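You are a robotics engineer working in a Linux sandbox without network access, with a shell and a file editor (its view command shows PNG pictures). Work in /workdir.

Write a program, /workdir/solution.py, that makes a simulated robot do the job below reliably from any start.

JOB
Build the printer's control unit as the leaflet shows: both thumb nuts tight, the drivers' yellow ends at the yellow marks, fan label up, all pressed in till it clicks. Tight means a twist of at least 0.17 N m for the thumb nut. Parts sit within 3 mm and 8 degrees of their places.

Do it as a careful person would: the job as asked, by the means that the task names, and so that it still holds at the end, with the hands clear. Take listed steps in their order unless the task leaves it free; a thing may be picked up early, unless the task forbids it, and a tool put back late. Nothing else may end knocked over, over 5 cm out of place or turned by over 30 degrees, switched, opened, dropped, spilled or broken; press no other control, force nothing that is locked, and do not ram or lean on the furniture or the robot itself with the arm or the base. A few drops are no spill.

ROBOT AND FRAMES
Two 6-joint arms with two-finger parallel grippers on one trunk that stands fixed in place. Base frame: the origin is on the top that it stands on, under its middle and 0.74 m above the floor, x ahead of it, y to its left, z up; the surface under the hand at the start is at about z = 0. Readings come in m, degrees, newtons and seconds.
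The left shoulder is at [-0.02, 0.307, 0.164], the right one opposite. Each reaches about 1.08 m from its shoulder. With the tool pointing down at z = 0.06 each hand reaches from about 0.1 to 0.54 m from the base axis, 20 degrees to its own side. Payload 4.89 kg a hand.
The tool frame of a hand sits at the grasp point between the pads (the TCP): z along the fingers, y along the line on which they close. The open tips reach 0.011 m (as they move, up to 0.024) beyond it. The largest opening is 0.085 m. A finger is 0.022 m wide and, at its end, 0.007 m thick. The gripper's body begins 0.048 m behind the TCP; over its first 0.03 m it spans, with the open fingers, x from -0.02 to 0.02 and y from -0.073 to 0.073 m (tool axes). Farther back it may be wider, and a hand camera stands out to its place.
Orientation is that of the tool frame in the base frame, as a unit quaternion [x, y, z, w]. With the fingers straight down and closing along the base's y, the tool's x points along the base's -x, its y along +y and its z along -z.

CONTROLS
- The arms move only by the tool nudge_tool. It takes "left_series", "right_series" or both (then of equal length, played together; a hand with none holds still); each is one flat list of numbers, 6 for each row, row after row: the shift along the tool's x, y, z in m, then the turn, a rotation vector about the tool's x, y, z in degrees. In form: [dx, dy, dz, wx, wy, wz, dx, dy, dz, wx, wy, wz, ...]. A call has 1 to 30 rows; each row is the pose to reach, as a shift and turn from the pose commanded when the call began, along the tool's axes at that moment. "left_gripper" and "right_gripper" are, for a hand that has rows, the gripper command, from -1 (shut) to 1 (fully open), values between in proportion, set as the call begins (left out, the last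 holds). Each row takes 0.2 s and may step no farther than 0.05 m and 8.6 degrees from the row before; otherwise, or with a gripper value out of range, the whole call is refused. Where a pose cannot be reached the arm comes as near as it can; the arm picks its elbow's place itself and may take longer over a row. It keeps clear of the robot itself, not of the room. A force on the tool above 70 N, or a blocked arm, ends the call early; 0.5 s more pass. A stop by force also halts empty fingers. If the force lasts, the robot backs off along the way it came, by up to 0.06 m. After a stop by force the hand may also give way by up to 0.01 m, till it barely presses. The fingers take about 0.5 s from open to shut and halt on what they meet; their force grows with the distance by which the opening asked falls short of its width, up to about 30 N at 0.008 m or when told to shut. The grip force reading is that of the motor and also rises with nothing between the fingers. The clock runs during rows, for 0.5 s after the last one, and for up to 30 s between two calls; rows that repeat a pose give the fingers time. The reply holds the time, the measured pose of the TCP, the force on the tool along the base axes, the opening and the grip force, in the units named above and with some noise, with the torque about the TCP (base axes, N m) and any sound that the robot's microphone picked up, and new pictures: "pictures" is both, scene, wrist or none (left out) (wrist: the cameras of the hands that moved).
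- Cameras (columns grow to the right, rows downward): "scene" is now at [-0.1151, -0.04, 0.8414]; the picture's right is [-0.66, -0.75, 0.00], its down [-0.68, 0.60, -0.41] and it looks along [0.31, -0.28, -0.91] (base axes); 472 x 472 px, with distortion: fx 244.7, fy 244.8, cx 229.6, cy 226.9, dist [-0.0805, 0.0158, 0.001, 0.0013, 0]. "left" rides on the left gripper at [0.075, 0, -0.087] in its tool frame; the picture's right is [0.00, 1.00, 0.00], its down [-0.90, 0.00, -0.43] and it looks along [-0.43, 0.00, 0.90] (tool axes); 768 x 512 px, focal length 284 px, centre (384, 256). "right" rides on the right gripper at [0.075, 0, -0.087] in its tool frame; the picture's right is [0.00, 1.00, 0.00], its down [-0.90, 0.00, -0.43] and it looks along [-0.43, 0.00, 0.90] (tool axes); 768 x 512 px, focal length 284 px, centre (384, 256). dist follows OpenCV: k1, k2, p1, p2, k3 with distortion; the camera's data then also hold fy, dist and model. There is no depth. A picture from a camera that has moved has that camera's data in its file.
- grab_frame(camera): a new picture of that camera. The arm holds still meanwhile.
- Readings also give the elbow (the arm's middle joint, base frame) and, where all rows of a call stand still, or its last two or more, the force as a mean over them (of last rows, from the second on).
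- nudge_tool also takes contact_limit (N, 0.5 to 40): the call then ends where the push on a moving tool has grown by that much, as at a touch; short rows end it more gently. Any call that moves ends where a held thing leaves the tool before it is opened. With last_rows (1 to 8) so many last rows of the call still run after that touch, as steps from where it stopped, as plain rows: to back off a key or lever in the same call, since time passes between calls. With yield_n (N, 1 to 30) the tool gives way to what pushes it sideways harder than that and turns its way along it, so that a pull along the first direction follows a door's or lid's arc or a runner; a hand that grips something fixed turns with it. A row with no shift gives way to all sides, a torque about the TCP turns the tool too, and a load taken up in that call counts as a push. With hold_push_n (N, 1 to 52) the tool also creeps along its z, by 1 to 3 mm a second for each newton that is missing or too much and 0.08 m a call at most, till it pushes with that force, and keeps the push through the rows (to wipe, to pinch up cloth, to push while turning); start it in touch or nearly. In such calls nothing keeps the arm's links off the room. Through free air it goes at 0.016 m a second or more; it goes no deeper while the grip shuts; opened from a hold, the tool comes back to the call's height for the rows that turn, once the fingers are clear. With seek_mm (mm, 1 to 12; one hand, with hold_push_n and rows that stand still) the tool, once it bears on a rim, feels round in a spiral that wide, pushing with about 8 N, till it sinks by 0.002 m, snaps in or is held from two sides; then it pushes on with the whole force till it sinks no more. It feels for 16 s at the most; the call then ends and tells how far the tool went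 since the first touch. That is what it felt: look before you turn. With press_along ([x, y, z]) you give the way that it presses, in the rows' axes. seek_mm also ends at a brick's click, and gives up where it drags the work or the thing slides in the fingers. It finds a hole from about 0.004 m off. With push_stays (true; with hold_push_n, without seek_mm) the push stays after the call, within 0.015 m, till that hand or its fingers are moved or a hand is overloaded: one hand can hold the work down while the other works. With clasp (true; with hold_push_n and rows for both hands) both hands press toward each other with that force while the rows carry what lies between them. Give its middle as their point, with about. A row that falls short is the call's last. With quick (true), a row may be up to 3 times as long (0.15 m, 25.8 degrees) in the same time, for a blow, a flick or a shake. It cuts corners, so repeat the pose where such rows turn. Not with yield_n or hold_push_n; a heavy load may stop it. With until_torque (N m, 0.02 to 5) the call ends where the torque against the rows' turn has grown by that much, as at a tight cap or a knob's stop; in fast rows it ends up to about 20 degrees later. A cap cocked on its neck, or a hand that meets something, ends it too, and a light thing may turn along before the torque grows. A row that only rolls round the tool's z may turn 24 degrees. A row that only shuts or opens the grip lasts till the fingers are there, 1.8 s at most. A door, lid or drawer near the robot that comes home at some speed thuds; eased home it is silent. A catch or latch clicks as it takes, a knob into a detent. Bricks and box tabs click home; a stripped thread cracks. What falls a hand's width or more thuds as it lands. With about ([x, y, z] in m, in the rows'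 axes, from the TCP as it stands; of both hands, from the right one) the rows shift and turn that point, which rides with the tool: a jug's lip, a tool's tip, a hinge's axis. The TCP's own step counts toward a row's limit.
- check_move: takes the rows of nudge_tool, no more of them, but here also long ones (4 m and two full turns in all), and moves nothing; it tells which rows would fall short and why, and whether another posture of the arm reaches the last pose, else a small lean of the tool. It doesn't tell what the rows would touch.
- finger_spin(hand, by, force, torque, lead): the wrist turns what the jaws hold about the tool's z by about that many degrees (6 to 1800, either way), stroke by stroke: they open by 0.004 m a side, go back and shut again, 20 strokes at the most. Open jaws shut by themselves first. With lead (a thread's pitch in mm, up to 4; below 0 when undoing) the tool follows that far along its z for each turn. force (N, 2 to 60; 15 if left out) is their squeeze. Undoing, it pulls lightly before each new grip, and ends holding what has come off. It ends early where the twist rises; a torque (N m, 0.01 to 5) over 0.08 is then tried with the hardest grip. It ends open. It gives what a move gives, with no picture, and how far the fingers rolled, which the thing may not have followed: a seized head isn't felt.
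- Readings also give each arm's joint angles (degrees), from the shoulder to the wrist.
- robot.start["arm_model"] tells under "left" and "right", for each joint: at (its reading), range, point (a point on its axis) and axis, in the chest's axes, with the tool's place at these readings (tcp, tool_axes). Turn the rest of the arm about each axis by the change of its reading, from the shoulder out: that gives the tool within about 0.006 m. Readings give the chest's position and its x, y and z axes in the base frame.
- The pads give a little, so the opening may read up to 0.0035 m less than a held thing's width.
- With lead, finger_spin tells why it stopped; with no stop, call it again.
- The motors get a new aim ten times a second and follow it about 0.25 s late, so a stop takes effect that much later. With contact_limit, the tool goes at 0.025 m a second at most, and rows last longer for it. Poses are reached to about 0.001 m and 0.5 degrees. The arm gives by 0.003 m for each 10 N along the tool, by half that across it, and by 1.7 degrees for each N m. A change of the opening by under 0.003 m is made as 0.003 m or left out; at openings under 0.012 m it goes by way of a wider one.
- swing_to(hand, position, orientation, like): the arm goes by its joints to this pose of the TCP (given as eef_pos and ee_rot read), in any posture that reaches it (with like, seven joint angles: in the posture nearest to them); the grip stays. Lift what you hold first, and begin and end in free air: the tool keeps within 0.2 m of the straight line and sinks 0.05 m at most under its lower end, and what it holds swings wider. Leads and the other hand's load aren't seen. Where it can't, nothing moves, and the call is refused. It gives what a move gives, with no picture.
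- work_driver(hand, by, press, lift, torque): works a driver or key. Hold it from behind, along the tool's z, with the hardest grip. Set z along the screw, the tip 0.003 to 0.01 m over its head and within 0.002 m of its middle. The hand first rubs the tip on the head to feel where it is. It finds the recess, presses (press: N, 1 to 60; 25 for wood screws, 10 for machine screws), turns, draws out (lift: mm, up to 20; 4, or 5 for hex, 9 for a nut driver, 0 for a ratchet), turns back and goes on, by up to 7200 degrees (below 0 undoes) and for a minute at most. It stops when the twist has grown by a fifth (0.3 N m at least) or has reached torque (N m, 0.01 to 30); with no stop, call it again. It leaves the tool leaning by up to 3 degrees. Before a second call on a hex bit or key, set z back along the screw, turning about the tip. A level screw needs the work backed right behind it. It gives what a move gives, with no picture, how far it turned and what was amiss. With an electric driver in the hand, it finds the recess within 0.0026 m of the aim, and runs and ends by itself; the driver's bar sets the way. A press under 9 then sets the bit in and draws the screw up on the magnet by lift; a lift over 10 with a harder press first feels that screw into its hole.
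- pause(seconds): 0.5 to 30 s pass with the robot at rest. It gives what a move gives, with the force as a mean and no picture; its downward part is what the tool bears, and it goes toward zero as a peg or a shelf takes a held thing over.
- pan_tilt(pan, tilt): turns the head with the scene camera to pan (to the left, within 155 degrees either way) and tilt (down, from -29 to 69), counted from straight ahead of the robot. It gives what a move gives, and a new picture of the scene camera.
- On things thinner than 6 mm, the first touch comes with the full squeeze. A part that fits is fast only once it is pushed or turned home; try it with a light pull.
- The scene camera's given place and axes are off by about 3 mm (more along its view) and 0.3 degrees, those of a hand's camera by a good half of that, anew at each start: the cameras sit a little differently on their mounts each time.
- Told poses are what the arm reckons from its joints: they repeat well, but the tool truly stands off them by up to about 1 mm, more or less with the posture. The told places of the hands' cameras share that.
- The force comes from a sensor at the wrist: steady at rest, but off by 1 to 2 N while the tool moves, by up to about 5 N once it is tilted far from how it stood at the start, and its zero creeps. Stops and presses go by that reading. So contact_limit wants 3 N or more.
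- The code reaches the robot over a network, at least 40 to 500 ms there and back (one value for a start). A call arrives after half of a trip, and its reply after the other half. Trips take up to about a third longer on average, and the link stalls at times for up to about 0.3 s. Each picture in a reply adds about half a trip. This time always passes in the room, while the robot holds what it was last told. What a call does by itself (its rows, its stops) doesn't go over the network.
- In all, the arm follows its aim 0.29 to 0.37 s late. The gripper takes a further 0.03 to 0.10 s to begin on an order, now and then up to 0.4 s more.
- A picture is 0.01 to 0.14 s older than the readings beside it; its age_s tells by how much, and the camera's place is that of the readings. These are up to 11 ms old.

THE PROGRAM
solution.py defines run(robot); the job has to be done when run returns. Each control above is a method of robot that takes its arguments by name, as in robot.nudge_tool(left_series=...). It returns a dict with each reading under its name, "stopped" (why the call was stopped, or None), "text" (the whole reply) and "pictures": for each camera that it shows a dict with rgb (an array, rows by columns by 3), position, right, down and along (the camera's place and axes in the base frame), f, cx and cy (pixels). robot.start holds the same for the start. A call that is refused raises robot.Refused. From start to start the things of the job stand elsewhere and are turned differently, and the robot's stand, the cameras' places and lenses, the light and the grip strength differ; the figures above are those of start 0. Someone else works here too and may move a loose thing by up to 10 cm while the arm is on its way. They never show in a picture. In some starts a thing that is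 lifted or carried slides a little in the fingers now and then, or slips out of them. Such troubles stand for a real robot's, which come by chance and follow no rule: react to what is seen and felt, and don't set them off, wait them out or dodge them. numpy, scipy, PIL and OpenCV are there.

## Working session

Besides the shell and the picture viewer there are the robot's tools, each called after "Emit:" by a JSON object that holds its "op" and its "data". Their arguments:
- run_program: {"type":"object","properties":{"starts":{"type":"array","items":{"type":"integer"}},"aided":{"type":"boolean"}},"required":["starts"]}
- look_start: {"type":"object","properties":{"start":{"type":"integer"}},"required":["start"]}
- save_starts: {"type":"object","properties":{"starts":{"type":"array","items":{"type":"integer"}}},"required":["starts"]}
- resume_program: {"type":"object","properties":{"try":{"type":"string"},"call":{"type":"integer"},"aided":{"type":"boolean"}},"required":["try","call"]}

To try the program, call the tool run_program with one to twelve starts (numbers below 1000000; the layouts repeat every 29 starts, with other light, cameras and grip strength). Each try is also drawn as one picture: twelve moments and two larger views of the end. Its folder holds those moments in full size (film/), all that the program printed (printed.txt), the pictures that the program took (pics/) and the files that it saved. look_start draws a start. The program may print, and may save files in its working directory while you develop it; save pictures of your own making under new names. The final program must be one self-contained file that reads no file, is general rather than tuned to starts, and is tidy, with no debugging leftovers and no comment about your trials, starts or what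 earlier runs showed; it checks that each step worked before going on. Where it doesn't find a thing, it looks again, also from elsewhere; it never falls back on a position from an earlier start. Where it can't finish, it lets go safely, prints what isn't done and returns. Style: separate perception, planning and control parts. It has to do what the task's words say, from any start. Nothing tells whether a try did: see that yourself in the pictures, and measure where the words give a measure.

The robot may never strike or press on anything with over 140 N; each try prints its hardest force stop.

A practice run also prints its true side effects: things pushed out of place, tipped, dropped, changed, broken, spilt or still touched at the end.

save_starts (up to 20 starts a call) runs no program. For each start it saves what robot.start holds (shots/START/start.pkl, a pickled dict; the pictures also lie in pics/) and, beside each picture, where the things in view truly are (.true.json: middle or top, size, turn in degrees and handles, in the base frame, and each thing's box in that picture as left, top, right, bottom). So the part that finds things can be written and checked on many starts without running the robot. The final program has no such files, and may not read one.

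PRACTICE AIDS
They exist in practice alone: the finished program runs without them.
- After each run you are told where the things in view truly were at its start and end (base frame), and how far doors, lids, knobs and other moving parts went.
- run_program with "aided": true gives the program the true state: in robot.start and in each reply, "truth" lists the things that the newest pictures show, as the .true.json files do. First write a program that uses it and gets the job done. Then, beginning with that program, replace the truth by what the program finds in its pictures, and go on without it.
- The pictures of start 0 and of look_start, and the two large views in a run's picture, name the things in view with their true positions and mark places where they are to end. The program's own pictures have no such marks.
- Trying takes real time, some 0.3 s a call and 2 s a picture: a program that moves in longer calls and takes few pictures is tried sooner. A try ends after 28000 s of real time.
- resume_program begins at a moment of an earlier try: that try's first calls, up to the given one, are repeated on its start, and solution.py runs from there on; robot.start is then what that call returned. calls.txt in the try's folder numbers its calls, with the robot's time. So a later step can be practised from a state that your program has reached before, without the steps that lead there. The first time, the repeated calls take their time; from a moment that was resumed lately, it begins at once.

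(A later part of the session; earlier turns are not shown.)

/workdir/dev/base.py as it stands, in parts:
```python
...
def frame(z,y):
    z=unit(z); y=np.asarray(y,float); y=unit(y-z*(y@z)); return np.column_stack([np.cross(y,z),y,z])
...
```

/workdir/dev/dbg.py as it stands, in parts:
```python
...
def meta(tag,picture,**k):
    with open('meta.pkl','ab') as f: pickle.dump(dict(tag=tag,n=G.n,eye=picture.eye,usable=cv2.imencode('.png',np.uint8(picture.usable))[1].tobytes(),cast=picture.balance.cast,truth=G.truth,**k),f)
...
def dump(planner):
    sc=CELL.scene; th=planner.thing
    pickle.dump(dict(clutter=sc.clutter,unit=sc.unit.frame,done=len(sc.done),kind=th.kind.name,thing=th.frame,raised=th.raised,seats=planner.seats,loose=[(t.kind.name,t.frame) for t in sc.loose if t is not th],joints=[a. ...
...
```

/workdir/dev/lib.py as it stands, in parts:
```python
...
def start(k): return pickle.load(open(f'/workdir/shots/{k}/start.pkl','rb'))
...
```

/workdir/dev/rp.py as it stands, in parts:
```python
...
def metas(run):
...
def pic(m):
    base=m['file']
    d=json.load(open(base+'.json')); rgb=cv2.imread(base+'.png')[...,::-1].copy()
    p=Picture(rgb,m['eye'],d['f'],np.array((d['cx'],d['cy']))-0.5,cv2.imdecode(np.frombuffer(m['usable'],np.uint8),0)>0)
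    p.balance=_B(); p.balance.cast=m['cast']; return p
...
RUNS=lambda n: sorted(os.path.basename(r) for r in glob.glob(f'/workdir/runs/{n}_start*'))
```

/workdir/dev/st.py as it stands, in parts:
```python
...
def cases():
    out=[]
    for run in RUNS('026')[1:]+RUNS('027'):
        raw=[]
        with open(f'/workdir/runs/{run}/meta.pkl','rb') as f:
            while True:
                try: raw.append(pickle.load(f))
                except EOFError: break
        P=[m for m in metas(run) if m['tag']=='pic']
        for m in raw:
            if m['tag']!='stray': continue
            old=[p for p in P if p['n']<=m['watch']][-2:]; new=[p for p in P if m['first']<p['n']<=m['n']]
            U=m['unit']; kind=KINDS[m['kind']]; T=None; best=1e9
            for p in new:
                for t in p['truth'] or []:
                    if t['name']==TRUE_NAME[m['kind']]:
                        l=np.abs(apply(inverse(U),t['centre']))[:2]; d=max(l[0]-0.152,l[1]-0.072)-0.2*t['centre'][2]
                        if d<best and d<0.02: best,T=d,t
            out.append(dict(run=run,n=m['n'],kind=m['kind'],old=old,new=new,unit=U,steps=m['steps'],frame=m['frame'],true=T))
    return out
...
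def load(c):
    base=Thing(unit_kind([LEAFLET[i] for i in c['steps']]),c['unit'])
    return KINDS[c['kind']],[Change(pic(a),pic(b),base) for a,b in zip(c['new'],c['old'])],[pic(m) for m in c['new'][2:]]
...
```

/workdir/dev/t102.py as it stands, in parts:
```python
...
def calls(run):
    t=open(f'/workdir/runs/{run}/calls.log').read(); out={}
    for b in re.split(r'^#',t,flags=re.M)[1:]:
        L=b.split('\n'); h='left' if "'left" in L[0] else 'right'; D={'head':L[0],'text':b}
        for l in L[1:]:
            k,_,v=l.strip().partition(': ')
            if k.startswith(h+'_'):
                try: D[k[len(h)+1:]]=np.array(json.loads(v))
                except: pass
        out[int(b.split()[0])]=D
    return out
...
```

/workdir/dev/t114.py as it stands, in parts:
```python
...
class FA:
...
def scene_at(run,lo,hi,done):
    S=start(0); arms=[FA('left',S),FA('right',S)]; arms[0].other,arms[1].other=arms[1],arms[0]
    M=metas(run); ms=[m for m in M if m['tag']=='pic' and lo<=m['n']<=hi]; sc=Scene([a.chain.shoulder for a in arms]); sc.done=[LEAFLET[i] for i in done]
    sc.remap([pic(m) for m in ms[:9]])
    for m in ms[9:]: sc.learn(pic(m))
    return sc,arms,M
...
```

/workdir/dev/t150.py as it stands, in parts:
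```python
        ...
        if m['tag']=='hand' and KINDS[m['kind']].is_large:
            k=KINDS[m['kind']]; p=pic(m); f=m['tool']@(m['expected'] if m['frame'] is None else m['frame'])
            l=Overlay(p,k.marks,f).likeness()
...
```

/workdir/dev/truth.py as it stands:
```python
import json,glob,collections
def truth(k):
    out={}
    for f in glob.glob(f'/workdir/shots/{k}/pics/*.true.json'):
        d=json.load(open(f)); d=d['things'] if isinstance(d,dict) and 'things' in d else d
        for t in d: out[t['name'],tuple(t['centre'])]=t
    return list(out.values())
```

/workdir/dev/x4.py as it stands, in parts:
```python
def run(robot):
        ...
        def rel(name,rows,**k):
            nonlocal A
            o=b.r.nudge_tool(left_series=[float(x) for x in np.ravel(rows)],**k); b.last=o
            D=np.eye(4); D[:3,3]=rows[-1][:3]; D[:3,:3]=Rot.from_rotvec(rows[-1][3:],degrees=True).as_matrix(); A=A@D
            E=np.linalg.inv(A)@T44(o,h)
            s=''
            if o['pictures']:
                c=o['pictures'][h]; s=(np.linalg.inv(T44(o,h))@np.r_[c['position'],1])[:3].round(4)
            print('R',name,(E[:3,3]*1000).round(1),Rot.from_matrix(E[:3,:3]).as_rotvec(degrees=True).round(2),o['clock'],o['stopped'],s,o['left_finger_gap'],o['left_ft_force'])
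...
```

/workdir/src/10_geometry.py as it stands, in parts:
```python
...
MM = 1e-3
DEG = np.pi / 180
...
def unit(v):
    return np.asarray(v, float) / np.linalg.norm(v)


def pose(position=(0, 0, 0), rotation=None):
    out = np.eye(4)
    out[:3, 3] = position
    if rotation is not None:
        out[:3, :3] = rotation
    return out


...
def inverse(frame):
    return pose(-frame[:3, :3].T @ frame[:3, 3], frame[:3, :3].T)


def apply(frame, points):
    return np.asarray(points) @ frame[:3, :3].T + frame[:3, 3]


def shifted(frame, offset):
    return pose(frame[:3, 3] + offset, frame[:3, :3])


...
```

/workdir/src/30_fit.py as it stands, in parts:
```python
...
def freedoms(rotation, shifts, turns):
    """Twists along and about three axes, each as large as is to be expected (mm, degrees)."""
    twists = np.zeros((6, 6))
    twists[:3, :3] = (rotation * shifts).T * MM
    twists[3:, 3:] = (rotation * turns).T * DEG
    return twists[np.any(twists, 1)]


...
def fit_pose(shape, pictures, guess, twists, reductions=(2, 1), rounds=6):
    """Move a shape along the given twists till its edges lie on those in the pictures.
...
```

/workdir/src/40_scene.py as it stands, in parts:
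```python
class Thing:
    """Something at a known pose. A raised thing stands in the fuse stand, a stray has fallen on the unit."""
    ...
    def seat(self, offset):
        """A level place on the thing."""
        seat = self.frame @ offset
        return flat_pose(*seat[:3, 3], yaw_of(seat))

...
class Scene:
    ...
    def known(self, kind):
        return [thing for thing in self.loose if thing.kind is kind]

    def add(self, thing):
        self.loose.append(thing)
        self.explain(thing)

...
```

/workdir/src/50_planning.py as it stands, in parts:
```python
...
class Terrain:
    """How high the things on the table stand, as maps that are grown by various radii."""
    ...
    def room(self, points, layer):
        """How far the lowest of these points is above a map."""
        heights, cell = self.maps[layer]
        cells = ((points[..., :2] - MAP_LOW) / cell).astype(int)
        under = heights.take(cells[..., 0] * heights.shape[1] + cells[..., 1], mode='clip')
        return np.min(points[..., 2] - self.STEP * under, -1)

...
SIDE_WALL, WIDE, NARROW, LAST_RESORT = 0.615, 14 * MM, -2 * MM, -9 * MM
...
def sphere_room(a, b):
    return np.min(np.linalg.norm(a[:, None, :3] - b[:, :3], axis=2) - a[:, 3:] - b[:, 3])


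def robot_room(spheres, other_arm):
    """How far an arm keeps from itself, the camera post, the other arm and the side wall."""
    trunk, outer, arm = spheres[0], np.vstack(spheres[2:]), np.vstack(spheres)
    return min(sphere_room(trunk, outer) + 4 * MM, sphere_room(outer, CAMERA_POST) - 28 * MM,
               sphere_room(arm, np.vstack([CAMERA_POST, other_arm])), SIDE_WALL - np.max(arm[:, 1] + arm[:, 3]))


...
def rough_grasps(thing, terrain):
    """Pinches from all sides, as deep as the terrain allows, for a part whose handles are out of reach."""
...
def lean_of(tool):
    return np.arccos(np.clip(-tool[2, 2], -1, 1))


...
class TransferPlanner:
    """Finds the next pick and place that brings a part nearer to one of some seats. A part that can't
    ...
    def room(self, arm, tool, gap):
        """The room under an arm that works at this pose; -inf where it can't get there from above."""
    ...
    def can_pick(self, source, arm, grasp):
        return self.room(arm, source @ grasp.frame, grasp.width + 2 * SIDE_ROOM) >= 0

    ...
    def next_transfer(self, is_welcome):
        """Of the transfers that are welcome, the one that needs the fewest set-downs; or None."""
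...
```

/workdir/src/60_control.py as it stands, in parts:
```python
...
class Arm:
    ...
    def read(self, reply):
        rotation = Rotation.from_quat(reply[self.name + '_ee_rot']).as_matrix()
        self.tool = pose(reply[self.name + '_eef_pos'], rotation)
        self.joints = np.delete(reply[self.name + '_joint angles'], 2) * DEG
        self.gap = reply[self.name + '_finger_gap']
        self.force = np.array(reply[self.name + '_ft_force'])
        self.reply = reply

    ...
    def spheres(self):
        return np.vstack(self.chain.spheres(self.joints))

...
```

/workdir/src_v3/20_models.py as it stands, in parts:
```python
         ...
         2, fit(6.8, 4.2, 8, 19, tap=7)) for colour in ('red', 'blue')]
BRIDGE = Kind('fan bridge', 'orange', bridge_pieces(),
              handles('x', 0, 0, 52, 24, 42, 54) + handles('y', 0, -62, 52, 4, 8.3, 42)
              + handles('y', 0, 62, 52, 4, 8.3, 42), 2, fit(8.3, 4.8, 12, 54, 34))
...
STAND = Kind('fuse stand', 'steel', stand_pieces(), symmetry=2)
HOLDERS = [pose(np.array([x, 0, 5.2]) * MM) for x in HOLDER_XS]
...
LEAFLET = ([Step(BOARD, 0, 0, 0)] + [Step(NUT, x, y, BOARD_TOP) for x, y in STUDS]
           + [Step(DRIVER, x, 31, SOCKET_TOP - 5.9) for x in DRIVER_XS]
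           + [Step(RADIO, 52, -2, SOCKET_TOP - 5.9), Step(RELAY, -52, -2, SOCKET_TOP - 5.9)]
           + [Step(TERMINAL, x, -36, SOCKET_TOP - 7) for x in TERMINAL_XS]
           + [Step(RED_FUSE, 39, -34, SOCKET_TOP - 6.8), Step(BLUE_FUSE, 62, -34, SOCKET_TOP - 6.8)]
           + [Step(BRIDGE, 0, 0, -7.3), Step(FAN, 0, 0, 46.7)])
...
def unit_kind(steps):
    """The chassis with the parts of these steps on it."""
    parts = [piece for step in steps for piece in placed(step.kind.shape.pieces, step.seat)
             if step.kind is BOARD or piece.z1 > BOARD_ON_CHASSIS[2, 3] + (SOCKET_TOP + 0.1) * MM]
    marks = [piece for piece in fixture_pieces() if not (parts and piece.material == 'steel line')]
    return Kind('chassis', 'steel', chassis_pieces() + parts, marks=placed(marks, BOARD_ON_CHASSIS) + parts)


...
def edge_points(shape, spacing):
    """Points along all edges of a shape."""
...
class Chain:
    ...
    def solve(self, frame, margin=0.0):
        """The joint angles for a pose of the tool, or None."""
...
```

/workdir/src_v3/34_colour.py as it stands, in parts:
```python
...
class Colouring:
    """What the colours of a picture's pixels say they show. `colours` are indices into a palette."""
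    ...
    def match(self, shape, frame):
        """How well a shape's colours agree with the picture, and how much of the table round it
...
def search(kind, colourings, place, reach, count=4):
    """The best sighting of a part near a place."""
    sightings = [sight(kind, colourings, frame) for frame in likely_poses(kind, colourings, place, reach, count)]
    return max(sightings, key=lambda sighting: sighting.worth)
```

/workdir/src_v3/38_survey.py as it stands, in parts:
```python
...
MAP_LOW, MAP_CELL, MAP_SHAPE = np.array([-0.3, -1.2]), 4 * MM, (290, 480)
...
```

```bash
cd /workdir; cat dev/t114.py | head -40 | cut -c1-220; cat dev/t140.py | cut -c1-220; cat dev/lib.py | head -12 | cut -c1-200; sed -n '/^def edge_points/,/^$/p;/^def gripper_points/,/^$/p' src/*.py
```

```text
# rebuild a scene from the pictures of a run: scene_at(run, lo, hi, done)
exec(open('/workdir/dev/rp.py').read())
cv2.setNumThreads(1)
class FA:
    def __init__(s,name,S):
        s.name=name; s.chain=Chain(name,S); s.park_joints=np.array(Arm.PARKED[name])*DEG; s.park_pose=s.chain.tool(s.park_joints); s.parked=np.vstack(s.chain.spheres(s.park_joints)); s.aim=s.park_pose; s.joints=s.park_jo
def scene_at(run,lo,hi,done):
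    S=start(0); arms=[FA('left',S),FA('right',S)]; arms[0].other,arms[1].other=arms[1],arms[0]
    M=metas(run); ms=[m for m in M if m['tag']=='pic' and lo<=m['n']<=hi]; sc=Scene([a.chain.shoulder for a in arms]); sc.done=[LEAFLET[i] for i in done]
    sc.remap([pic(m) for m in ms[:9]])
    for m in ms[9:]: sc.learn(pic(m))
    return sc,arms,M
def why(P,arm,tool,gap):
    low,high=(arm.chain.solve(shifted(tool,UP*l),6*DEG) for l in (0,0.07))
    if low is None or high is None: return 'IK'
    sp=arm.chain.spheres(low); return f'work {P.terrain.room_at_work(tool,gap):.4f} links {P.terrain.room_for_links(sp):.3f} robot {min(robot_room(s,arm.other.parked) for s in (sp,arm.chain.spheres(high))):.3f}'
def legs(P,transfer):
    arm, grasp, terrain = transfer.arm, transfer.grasp, P.whole_terrain
    pick, place = P.thing.frame @ grasp.frame, transfer.target @ grasp.frame
    view, empty = lookout(pick, terrain), hand_points(FULL_GAP)
    L = ((arm.park_pose, backed_off(place, P.kind), empty), (arm.aim, view, empty),(view, backed_off(pick, P.kind), hand_points(grasp.width + 2 * SIDE_ROOM)),(pick, place, hand_points(grasp.width, apply(inverse(grasp.fra
    return arm.name[0]+''.join(str(int(bool(plan_route(arm.chain, a, b, terrain, p, arm.other.parked,P.margin)))) for a,b,p in L)
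exec(open('/workdir/dev/t114.py').read())
M=metas('028_start240'); see=[m for m in M if m['tag']=='see' and m['n']==161][-1]; see2=[m for m in M if m['tag']=='see' and m['n']==398][-1]
if not os.path.exists('/tmp/sc240.pkl'):
    sc,arms,M=scene_at('028_start240',1,14,[]); sc.clutter
    for m in M:
        if m['tag']=='pic' and 14<m['n']<160 and m['n']%2: sc.learn(pic(m))
    pickle.dump((sc.clutter,sc.unit.frame,[(t.kind.name,t.frame) for t in sc.loose]),open('/tmp/sc240.pkl','wb'))
S=start(0); arms=[FA('left',S),FA('right',S)]; arms[0].other,arms[1].other=arms[1],arms[0]
sc=Scene([a.chain.shoulder for a in arms]); sc.clutter,U,L=pickle.load(open('/tmp/sc240.pkl','rb')); sc.done=list(LEAFLET[:5]); sc.unit=Thing(unit_kind(sc.done),U); sc.loose=[Thing(KINDS[n],f) for n,f in L if n!='board']
print([a.chain.shoulder for a in arms])
if __name__=='__main__':
  for fr in (see['frame'],see2['frame']):
    th=Thing(DRIVER,fr); sc.loose.append(th); P=TransferPlanner(arms,sc,th,[sc.unit.seat(LEAFLET[5].seat)],WIDE); print(np.round(P.spots,2).tolist())
    for stops in (0,1):
        t=time.time(); T=list(itertools.islice(P.via_table(fr,P.spots[:8],stops),0,60,7)); print(stops,len(T),round(time.time()-t,1))
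        for tr in T[:6]:
            t=time.time(); print('  ',legs(P,tr),np.round(tr.target[:2,3],2),round(lean_of(fr@tr.grasp.frame)/DEG),np.round((fr@tr.grasp.frame)[:3,2],2),np.round(tr.arm.chain.solve(fr@tr.grasp.frame)/DEG),round(time.time
    sc.loose.remove(th)
import sys,json,glob,time,pickle,os
sys.path.insert(0,'/workdir/dev')
import vw
from truth import truth
for _f in sorted(glob.glob('/workdir/src/*.py')): exec(compile(open(_f).read(),_f,'exec'))
np.set_printoptions(precision=3,suppress=True,linewidth=170)
def start(k): return pickle.load(open(f'/workdir/shots/{k}/start.pkl','rb'))
def unpack(t): return Picture(t[0],t[1],t[2],t[3],t[4])
def data(path):
    D=[(tag,h,unpack(p),S,e) for tag,h,p,S,e in pickle.load(open(path,'rb'))]; B={'left':WhiteBalance(),'right':WhiteBalance()}
    for d in D: d[2].usable=d[2].usable&~d[2].behind(d[3]); d[2].balance=B[d[1]]; B[d[1]].learn(d[2])
    return D
def edge_points(shape, spacing):
    """Points along all edges of a shape."""
    points = []
    for piece in shape.pieces:
        rim = np.vstack([np.linspace(a, b, int(np.linalg.norm(b - a) / spacing) + 1, endpoint=False)
                         for a, b in zip(piece.outline, np.roll(piece.outline, -1, 0))])
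        for z in np.linspace(piece.z0, piece.z1, int((piece.z1 - piece.z0) / spacing) + 2):
            corners = rim if z in (piece.z0, piece.z1) else piece.outline
            points.append(np.column_stack([corners, np.full(len(corners), z)]))
    return np.vstack(points)

def gripper_points(gap_mm):
    """Points on the fingers, and points on the rest of the gripper, in the tool frame."""
    links = linkage_shape(gap_mm * MM).pieces
    fingers = [apply(FACE_ON, edge_points(pads_shape(gap_mm * MM), 2.5 * MM)),
               apply(SIDEWAYS, edge_points(Shape(links[:2]), 5 * MM))]
    return np.vstack(fingers), np.vstack([apply(SIDEWAYS, edge_points(Shape(links[2:]), 8 * MM)), housing_points()])
```

```bash
cd /workdir; cat > dev/t151.py <<'E'
exec(open('/workdir/dev/t114.py').read())
import re
S=start(0); A={n:FA(n,S) for n in ('left','right')}
for f in sorted(glob.glob('/workdir/runs/02[5-9]_start*/calls.log')):
    seen=0
    for blk in open(f).read().split('\n#'):
        m=re.search(r'the (left|right) (.*) leant on something, up to (\d+) N',blk)
        if m and seen<3:
            seen+=1
            h=m[1]; p=eval(re.search(h+r'_eef_pos: (.*)',blk)[1]); r=eval(re.search(h+r'_ee_rot: (.*)',blk)[1]); T=pose(p,Rotation.from_quat(r).as_matrix()); q=A[h].chain.solve(T)
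            print(f.split('/')[-2],blk.split()[0],m[2],m[3],p,np.round(T[:3,2],2),q is not None and np.round(q/DEG))
            if q is not None:
                sp=A[h].chain.spheres(q); print('     fore end',sp[1][-1],'wrist',sp[2][3],sp[2][-1],'robot',round(robot_room(sp,A['left' if h=='right' else 'right'].parked),3))
E
python dev/t151.py; ls runs/029_start280/film | head -20; ls runs/029_start280/ | grep -v "^T0" | head -20
```

```text
025_start178 930 upper arm 5 [0.2701, -0.3229, 0.0938] [ 0.01 -0.35 -0.94] [ 12. -25. 150. 120. 110. -78.]
     fore end [ 0.198 -0.391  0.328  0.06 ] wrist [ 0.171 -0.26   0.328  0.058] [ 0.268 -0.239  0.321  0.05 ] robot 0.073
025_start199 421 upper arm 55 [0.0919, -0.7187, 0.0857] [ 0.75 -0.02 -0.67] [-141.   -8.  142.   94.   61.   30.]
     fore end [-0.114 -0.562  0.311  0.06 ] wrist [-0.03  -0.666  0.311  0.058] [-0.089 -0.714  0.247  0.05 ] robot 0.067
025_start199 422 upper arm 64 [0.0919, -0.7189, 0.0841] [ 0.75 -0.02 -0.66] [-141.   -7.  142.   94.   61.   30.]
     fore end [-0.116 -0.563  0.309  0.06 ] wrist [-0.031 -0.667  0.309  0.058] [-0.09  -0.715  0.244  0.05 ] robot 0.068
025_start199 423 upper arm 42 [0.1374, -0.7784, 0.1149] [-0.64 -0.12 -0.76] [-74.   1. 135. 132. 130.  97.]
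     fore end [ 0.136 -0.69   0.306  0.06 ] wrist [ 0.265 -0.653  0.306  0.058] [ 0.292 -0.749  0.298  0.05 ] robot 0.156
027_start205 22 upper arm 10 [0.3078, -0.5073, 0.0955] [ 0.02  0.34 -0.94] [-62. -23. 144. 104.  80.  30.]
     fore end [ 0.139 -0.568  0.352  0.06 ] wrist [ 0.257 -0.505  0.352  0.058] [ 0.302 -0.589  0.323  0.05 ] robot 0.061
028_start234 283 forearm 8 [0.4424, -0.674, 0.0233] [-0.   -0.83 -0.56] [ -28.   39.  139.  213.  137. -134.]
     fore end [ 0.307 -0.553  0.102  0.06 ] wrist [ 0.371 -0.435  0.102  0.058] [ 0.443 -0.473  0.159  0.05 ] robot 0.135
029_start280 176 forearm 83 [0.3938, -0.7478, 0.041] [ 0.   -0.83 -0.55] [ -43.   39.  142.  227.  128. -149.]
     fore end [ 0.251 -0.597  0.102  0.06 ] wrist [ 0.342 -0.499  0.102  0.058] [ 0.393 -0.546  0.174  0.05 ] robot 0.12
029_start281 149 forearm 13 [0.1846, -0.3301, 0.0246] [ 0.01 -0.77 -0.64] [ 64.  47. 105. 200.  71. 163.]
     fore end [ 0.273 -0.025  0.106  0.06 ] wrist [ 0.152 -0.083  0.106  0.058] [ 0.182 -0.144  0.18   0.05 ] robot 0.023
029_start281 150 forearm 13 [0.1847, -0.3306, 0.0249] [ 0.01 -0.77 -0.64] [ 64.  47. 105. 200.  71. 163.]
     fore end [ 0.273 -0.026  0.106  0.06 ] wrist [ 0.152 -0.084  0.106  0.058] [ 0.182 -0.145  0.18   0.05 ] robot 0.022
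029_start281 151 forearm 13 [0.185, -0.3299, 0.0434] [ 0.01 -0.77 -0.64] [ 64.  45. 105. 197.  72. 163.]
     fore end [ 0.273 -0.026  0.126  0.06 ] wrist [ 0.152 -0.083  0.126  0.058] [ 0.181 -0.145  0.199  0.05 ] robot 0.021
029_start286 506 upper arm 52 [0.093, -0.7182, 0.086] [ 0.75 -0.01 -0.67] [-140.   -7.  141.   94.   61.   30.]
     fore end [-0.115 -0.565  0.312  0.06 ] wrist [-0.029 -0.668  0.312  0.058] [-0.088 -0.717  0.247  0.05 ] robot 0.068
029_start286 507 upper arm 67 [0.09, -0.7213, 0.0864] [ 0.75 -0.01 -0.66] [-140.   -6.  141.   94.   61.   30.]
     fore end [-0.119 -0.568  0.312  0.06 ] wrist [-0.033 -0.671  0.312  0.058] [-0.091 -0.72   0.247  0.05 ] robot 0.072
029_start286 509 upper arm 37 [0.0888, -0.7263, 0.1159] [ 0.73 -0.04 -0.68] [-140.  -12.  139.   89.   60.   29.]
     fore end [-0.113 -0.563  0.343  0.06 ] wrist [-0.028 -0.666  0.343  0.058] [-0.088 -0.716  0.281  0.05 ] robot 0.067
00_0s.png
01_39s.png
02_81s.png
03_142s.png
04_201s.png
05_471s.png
06_766s.png
07_1051s.png
08_1369s.png
09_1686s.png
10_1978s.png
11_2237s.png
calls.log
calls.txt
film
film.png
log.txt
meta.pkl
pics
printed.txt
solution.py
state50.pkl
state61.pkl
```

View /workdir/runs/029_start280/film.png

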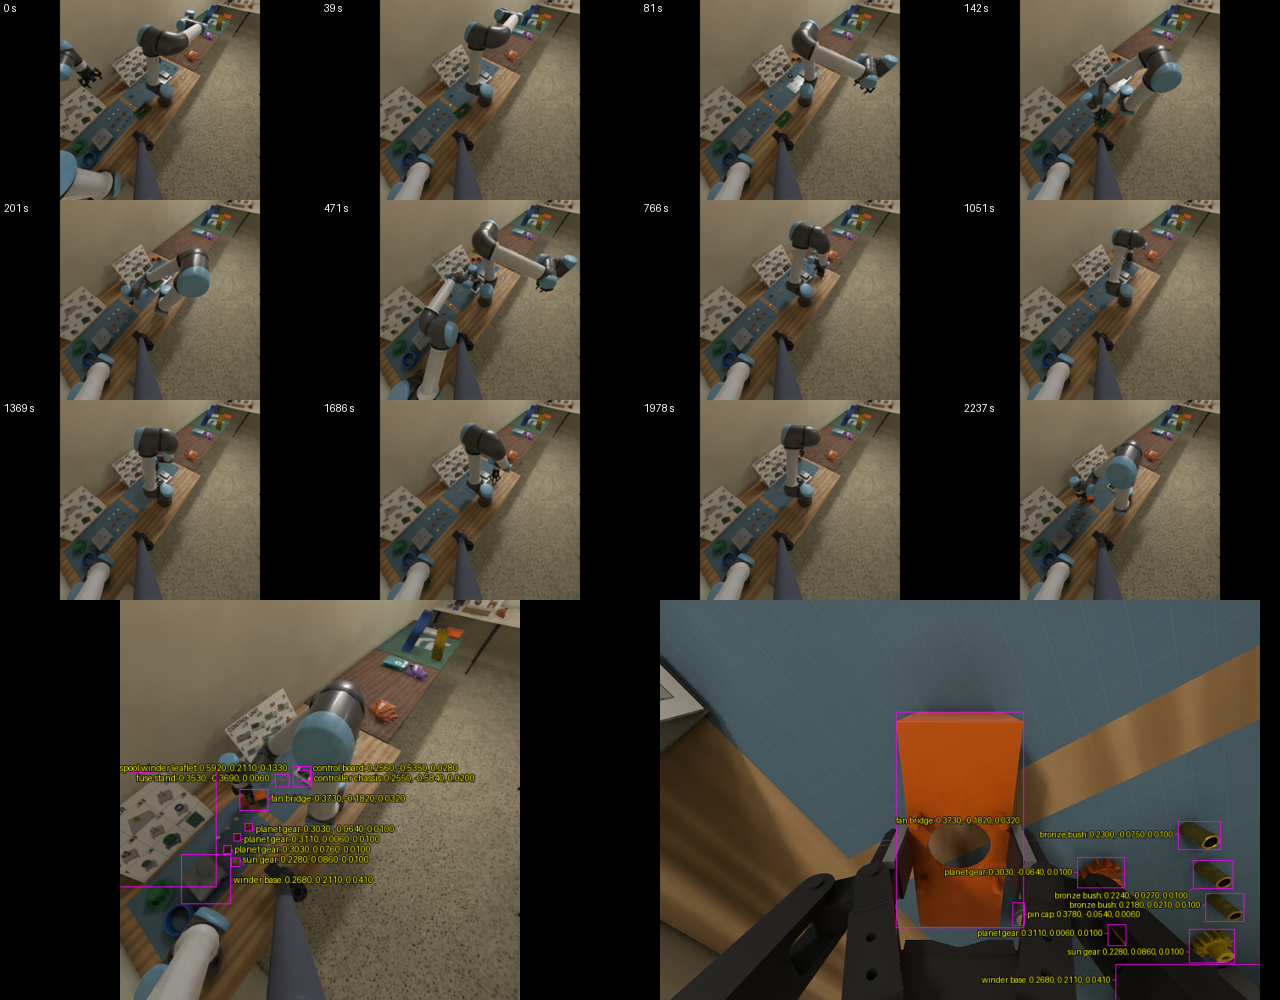

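```bash
cd /workdir; cat > dev/t152.py <<'E'
exec(open('/workdir/dev/t114.py').read())
import re
S=start(0); A={n:FA(n,S) for n in ('left','right')}
# forearm heights over table / unit
rows=[]
for run in RUNS('029')+RUNS('028'):
    M=[]
    with open(f'/workdir/runs/{run}/meta.pkl','rb') as f:
        while True:
            try: M.append(pickle.load(f))
            except EOFError: break
    R=[m for m in M if m['tag']=='refit' and m['kind']=='chassis']; T={}
    for blk in open(f'/workdir/runs/{run}/calls.log').read().split('\n#')[1:]:
        n=int(blk.split()[0]); h='left' if 'left_series' in blk.split('\n')[0] else 'right'
        m=re.search(h+r'_eef_pos: (.*)',blk)
        if not m: continue
        p=eval(m[1])
        if p[2]>0.07: continue
        Tl=pose(p,Rotation.from_quat(eval(re.search(h+r'_ee_rot: (.*)',blk)[1])).as_matrix()); q=A[h].chain.solve(Tl)
        if q is None: continue
        sp=A[h].chain.spheres(q)
        if min(sp[1][-1][2],sp[2][:,2].min())>0.125: continue
        r=[m for m in R if m['n']<=n][-1]
        key=r['done']
        if key not in T: T[key]=Terrain(np.zeros(MAP_SHAPE),[Thing(unit_kind([LEAFLET[i] for i in r['steps']]),r['frame'])])
        t=T[key]; rows.append((round(t.room(sp[1][:,:3],'links')*1e3),round(t.room(sp[2][1:,:3],'links')*1e3),round(sp[1][-1][2]*1e3),run,n,'leant' in blk,round((q[1]+q[2])/DEG)))
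rows.sort(); seen=set()
for r in rows:
    k=(r[3],r[4]//8)
    if k not in seen and len(seen)<26: seen.add(k); print(r)
print(len(rows),MAP_CELL)
# loads
for run,ns in (('029_start286',(506,539,573,606)),('027_start205',(22,))):
    for m in metas(run):
        if m['tag']=='hand' and m['n'] in ns:
            k=KINDS[m['kind']]; P=apply(m['tool']@m['expected'],edge_points(k.shape,12*MM)); sp=A[m['hand']].chain.spheres(A[m['hand']].chain.solve(m['tool']))
            print(run,m['n'],sphere_room(np.pad(P,((0,0),(0,1))),sp[0]))
for run in ('029_start283','029_start287'):
    for m in metas(run):
        if m['tag']=='hand' and m['kind']=='fan bridge' and m['n']>555:
            p=pic(m); tw=freedoms(m['tool'][:3,:3],(1.5,.5,1.5),(0,0,0)); c=Colouring(p); o=[]
            for d in (0,3,6):
                f,l=fit_pose(BRIDGE.marks,[p],m['tool']@shifted(m['expected'],-m['up']*d*MM),tw,(2,1)); o.append(f"{l:.2f} {c.match(BRIDGE.shape,f)[0]:.2f} {np.round((inverse(m['tool'])@f-m['expected'])[:3,3]*1e3,1)}")
            print(run,m['n'],*o)
E
python dev/t152.py &
cat > dev/t153.py <<'E'
exec(open('/workdir/dev/t114.py').read())
sc,arms,M=scene_at('029_start280',518,533,list(range(13)))
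pickle.dump((sc.clutter,sc.unit.frame,[(t.kind.name,t.frame) for t in sc.loose],[m['frame'] for m in M if m['tag']=='see' and m['n'] in (514,538,600)]),open('/tmp/sc280.pkl','wb'))
for m in [m for m in M if m['tag']=='see' and m['n'] in (514,538,600)]:
    th=Thing(KINDS[m['kind']],m['frame']); st=sc.known(STAND)[0]
    for mg in (WIDE,NARROW,LAST_RESORT):
        P=TransferPlanner(arms,sc,th,[st.seat(h) for h in HOLDERS],mg); t=time.time()
        G=[(a.name[0],round(g.width*1e3,1),round(lean_of(th.frame@g.frame)/DEG),round(g.area*1e6)) for g in rough_grasps(th,P.terrain) for a in arms if P.can_pick(th.frame,a,g)]
        tr=P.next_transfer(bool); print(m['n'],mg,G[:14],tr and (tr.arm.name,tr.grasp.rough,round(tr.grasp.width*1e3,1),round(lean_of(th.frame@tr.grasp.frame)/DEG)),round(time.time()-t,1))
E
python dev/t153.py > /tmp/t153.out; wait; cat /tmp/t153.out
```

```text
(15, 10, 101, '028_start234', 284, False, 178)
(19, 19, 109, '029_start281', 284, True, 173)
(20, 15, 106, '029_start281', 149, True, 152)
(23, 23, 114, '029_start281', 114, False, 150)
(24, 11, 102, '029_start280', 176, True, 181)
(30, 30, 80, '028_start235', 310, False, 173)
(30, 30, 80, '029_start282', 92, False, 173)
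(30, 30, 120, '028_start233', 565, False, 152)
(31, 16, 121, '029_start288', 595, False, 190)
(31, 31, 114, '029_start282', 378, False, 150)
(31, 42, 117, '028_start237', 323, False, 144)
(33, 33, 83, '028_start248', 319, False, 186)
(33, 33, 83, '028_start248', 320, False, 186)
(34, 34, 84, '028_start239', 332, False, 191)
(36, 36, 86, '028_start234', 487, False, 157)
(36, 37, 122, '028_start237', 93, False, 143)
(37, 37, 87, '028_start234', 488, False, 157)
(40, 40, 90, '028_start235', 91, False, 175)
(45, 45, 95, '029_start284', 322, False, 130)
(46, 46, 96, '028_start238', 555, False, 157)
(47, 40, 123, '029_start284', 403, False, 187)
(47, 47, 97, '028_start235', 312, False, 174)
(47, 47, 97, '029_start284', 220, False, 182)
(49, 72, 122, '029_start279', 602, False, 143)
(57, 57, 107, '028_start240', 90, False, 162)
(62, 62, 112, '029_start269', 219, False, 168)
123 0.004
029_start286 506 0.00953053394931995
029_start286 539 0.009188051696464625
029_start286 573 0.008900909188291603
029_start286 606 0.007896425952797576
027_start205 22 0.07409497859466577
029_start283 559 0.24 0.79 [-0.1  0.2  0.1] 0.23 0.80 [-0.1  0.2  0.3] 0.23 0.80 [-0.1  0.2  0.4]
029_start283 562 0.42 0.82 [-0.3  0.2 -0.2] 0.42 0.82 [-0.3  0.2  0. ] 0.42 0.82 [-0.3  0.2  0.2]
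029_start283 611 0.24 0.79 [ 0.   0.2 -0.2] 0.24 0.79 [ 0.1  0.2 -0.2] 0.24 0.79 [ 0.   0.2 -0.1]
029_start283 614 0.36 0.79 [-0.1  0.3 -0.4] 0.35 0.79 [-0.   0.3 -0.1] 0.34 0.79 [-0.   0.3  0.2]
029_start283 643 0.25 0.79 [-0.2  0.1 -0.4] 0.24 0.79 [-0.2  0.2 -0.2] 0.23 0.79 [-0.1  0.2 -0.1]
029_start283 646 0.42 0.82 [-0.2  0.2 -0.3] 0.42 0.82 [-0.2  0.2 -0.1] 0.41 0.82 [-0.2  0.2  0.1]
029_start287 559 0.22 0.87 [-0.1 -0.2 -0.2] 0.22 0.87 [-0.1 -0.2 -0.1] 0.21 0.87 [-0.1 -0.2  0. ]
029_start287 562 0.40 0.84 [-0.2 -0.2 -0.2] 0.40 0.84 [-0.2 -0.2 -0. ] 0.38 0.84 [-0.1 -0.2  0.2]
029_start287 592 0.24 0.87 [ 0.2 -0.2 -0.6] 0.24 0.87 [ 0.2 -0.2 -0.5] 0.24 0.87 [ 0.1 -0.2 -0.5]
029_start287 595 0.40 0.84 [ 0.1 -0.2 -0.7] 0.39 0.84 [ 0.1 -0.2 -0.6] 0.38 0.84 [ 0.1 -0.1 -0.3]
029_start287 626 0.23 0.87 [ 0.2 -0.1 -0.4] 0.23 0.87 [ 0.2 -0.1 -0.4] 0.23 0.87 [ 0.2 -0.1 -0.3]
029_start287 630 0.36 0.84 [ 0.1 -0.  -0.5] 0.35 0.84 [ 0.1 -0.  -0.3] 0.34 0.84 [ 0.1 -0.1 -0.1]
029_start287 661 0.26 0.87 [-0.2 -0.1  0.1] 0.26 0.88 [-0.1 -0.1  0.1] 0.26 0.88 [-0.2 -0.1  0.2]
029_start287 665 0.37 0.85 [-0.3 -0.1 -0.1] 0.37 0.85 [-0.2 -0.1  0. ] 0.36 0.85 [-0.2 -0.1  0.2]
514 0.014 [('l', np.float64(24.4), 35, 27), ('l', np.float64(24.4), 35, 27), ('l', np.float64(24.4), 50, 28), ('r', np.float64(24.4), 50, 28), ('l', np.float64(24.4), 50, 28), ('r', np.float64(24.4), 50, 28), ('l', np.float64(25.2), 50, 27), ('l', np.float64(25.2), 50, 27), ('l', np.float64(25.3), 18, 27), ('l', np.float64(25.3), 50, 27), ('r', np.float64(25.3), 50, 27), ('l', np.float64(25.3), 50, 27), ('r', np.float64(25.3), 50, 27), ('l', np.float64(25.1), 18, 30)] ('left', True, np.float64(24.4), 35) 0.9
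514 -0.002 [('l', np.float64(25.2), 0, 64), ('l', np.float64(25.3), 0, 65), ('l', np.float64(25.1), 0, 65), ('l', np.float64(23.6), 18, 29), ('l', np.float64(23.6), 18, 29), ('l', np.float64(24.5), 0, 65), ('l', np.float64(21.8), 35, 26), ('r', np.float64(21.8), 50, 26), ('l', np.float64(21.8), 50, 26), ('r', np.float64(21.8), 50, 26), ('l', np.float64(23.6), 35, 26), ('l', np.float64(23.6), 35, 26), ('l', np.float64(24.4), 35, 27), ('l', np.float64(24.4), 35, 27)] ('left', True, np.float64(25.2), 0) 0.5
514 -0.009000000000000001 [('l', np.float64(25.2), 0, 64), ('l', np.float64(25.2), 0, 64), ('l', np.float64(25.3), 0, 65), ('l', np.float64(25.1), 0, 65), ('l', np.float64(23.6), 18, 29), ('l', np.float64(23.6), 18, 29), ('l', np.float64(24.5), 0, 65), ('l', np.float64(21.8), 35, 26), ('r', np.float64(21.8), 50, 26), ('l', np.float64(21.8), 50, 26), ('r', np.float64(21.8), 50, 26), ('l', np.float64(23.6), 35, 26), ('l', np.float64(23.6), 35, 26), ('l', np.float64(24.4), 35, 27)] ('left', True, np.float64(25.2), 0) 0.5
538 0.014 [] None 0.2
538 -0.002 [] None 5.6
538 -0.009000000000000001 [] None 4.9
600 0.014 [] None 0.3
600 -0.002 [] None 0.2
600 -0.009000000000000001 [] None 0.3
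```

```bash
cd /workdir; sed -i "s/t=T\[key\]; rows.append((/t=T[key]; e=sp[1][-1][:3]; ax=unit(sp[2][3][:3]-e); rows.append((round(t.room(np.array([e,e-0.02*ax,e-0.04*ax]),'links')*1e3),round(t.room(np.array([e,e+0.02*ax,e+0.04*ax]),'links')*1e3),/; /^# loads/,\$d" dev/t152.py; python dev/t152.py | head -14 &
sed -i "s/st=sc.known(STAND)\[0\]/st=sc.known(STAND)[0]; sc.add(th)/; s/round(g.width\*1e3,1),round(lean/float(round(g.width*1e3,1)),round(lean/" dev/t153.py; python dev/t153.py > /tmp/t153.out; wait; cat /tmp/t153.out
```

```text
(15, 10, 15, 10, 101, '028_start234', 284, False, 178)
(15, 14, 19, 14, 105, '028_start234', 282, False, 178)
(16, 11, 16, 11, 102, '028_start234', 283, True, 178)
(18, 49, 49, 72, 122, '029_start279', 602, False, 143)
(18, 49, 49, 73, 123, '029_start279', 601, False, 143)
(19, 19, 19, 19, 109, '029_start281', 284, True, 173)
(20, 15, 20, 15, 106, '029_start281', 149, True, 152)
(23, 23, 23, 23, 114, '029_start281', 114, False, 150)
(26, 31, 31, 42, 117, '028_start237', 323, False, 144)
(26, 31, 31, 43, 118, '028_start237', 324, False, 144)
(28, 31, 31, 31, 114, '029_start282', 378, False, 150)
(30, 30, 30, 30, 80, '028_start235', 310, False, 173)
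(30, 30, 30, 30, 120, '028_start233', 565, False, 152)
(31, 31, 31, 16, 121, '029_start288', 595, False, 190)
514 0.014 [('l', 24.4, 35, 27), ('l', 24.4, 35, 27), ('l', 24.4, 50, 28), ('r', 24.4, 50, 28), ('l', 24.4, 50, 28), ('r', 24.4, 50, 28), ('l', 25.2, 50, 27), ('l', 25.2, 50, 27), ('l', 25.3, 18, 27), ('l', 25.3, 50, 27), ('r', 25.3, 50, 27), ('l', 25.3, 50, 27), ('r', 25.3, 50, 27), ('l', 25.1, 18, 30)] ('left', True, np.float64(24.4), 35) 0.7
514 -0.002 [('l', 25.2, 0, 64), ('l', 25.3, 0, 65), ('l', 25.1, 0, 65), ('l', 23.6, 18, 29), ('l', 23.6, 18, 29), ('l', 24.5, 0, 65), ('l', 21.8, 35, 26), ('r', 21.8, 50, 26), ('l', 21.8, 50, 26), ('r', 21.8, 50, 26), ('l', 23.6, 35, 26), ('l', 23.6, 35, 26), ('l', 24.4, 35, 27), ('l', 24.4, 35, 27)] ('left', True, np.float64(25.2), 0) 0.4
514 -0.009000000000000001 [('l', 25.2, 0, 64), ('l', 25.2, 0, 64), ('l', 25.3, 0, 65), ('l', 25.1, 0, 65), ('l', 23.6, 18, 29), ('l', 23.6, 18, 29), ('l', 24.5, 0, 65), ('l', 21.8, 35, 26), ('r', 21.8, 50, 26), ('l', 21.8, 50, 26), ('r', 21.8, 50, 26), ('l', 23.6, 35, 26), ('l', 23.6, 35, 26), ('l', 24.4, 35, 27)] ('left', True, np.float64(25.2), 0) 0.4
538 0.014 [('l', 25.0, 50, 27), ('r', 25.0, 50, 27), ('l', 25.0, 50, 27), ('r', 25.0, 50, 27), ('l', 25.2, 50, 29), ('r', 25.2, 50, 29), ('l', 25.2, 50, 29), ('r', 25.2, 50, 29), ('l', 23.6, 50, 28), ('r', 23.6, 50, 28), ('l', 23.6, 50, 28), ('r', 23.6, 50, 28), ('l', 20.4, 35, 27), ('l', 20.4, 50, 26)] ('left', True, np.float64(25.0), 50) 2.0
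538 -0.002 [('l', 25.0, 18, 30), ('l', 25.0, 50, 27), ('r', 25.0, 50, 27), ('l', 25.0, 50, 27), ('r', 25.0, 50, 27), ('l', 25.2, 18, 29), ('l', 25.2, 50, 29), ('r', 25.2, 50, 29), ('l', 25.2, 50, 29), ('r', 25.2, 50, 29), ('l', 23.6, 18, 32), ('l', 23.6, 50, 28), ('r', 23.6, 50, 28), ('l', 23.6, 50, 28)] ('left', True, np.float64(25.0), 18) 5.8
538 -0.009000000000000001 [('l', 25.0, 18, 30), ('l', 25.0, 50, 27), ('r', 25.0, 50, 27), ('l', 25.0, 50, 27), ('r', 25.0, 50, 27), ('l', 25.2, 18, 29), ('l', 25.2, 50, 29), ('r', 25.2, 50, 29), ('l', 25.2, 50, 29), ('r', 25.2, 50, 29), ('l', 23.6, 18, 32), ('l', 24.3, 35, 26), ('l', 24.3, 35, 26), ('l', 24.3, 50, 26)] ('left', True, np.float64(25.0), 18) 5.8
600 0.014 [('r', 21.6, 50, 25)] ('right', True, np.float64(21.6), 50) 0.6
600 -0.002 [('r', 21.1, 50, 26), ('r', 21.1, 50, 26), ('r', 21.6, 50, 25)] ('right', False, np.float64(18.8), 45) 0.4
600 -0.009000000000000001 [('r', 21.1, 50, 26), ('r', 21.1, 50, 26), ('r', 21.6, 50, 25), ('r', 23.7, 50, 28)] ('right', False, np.float64(18.8), 45) 0.4
```

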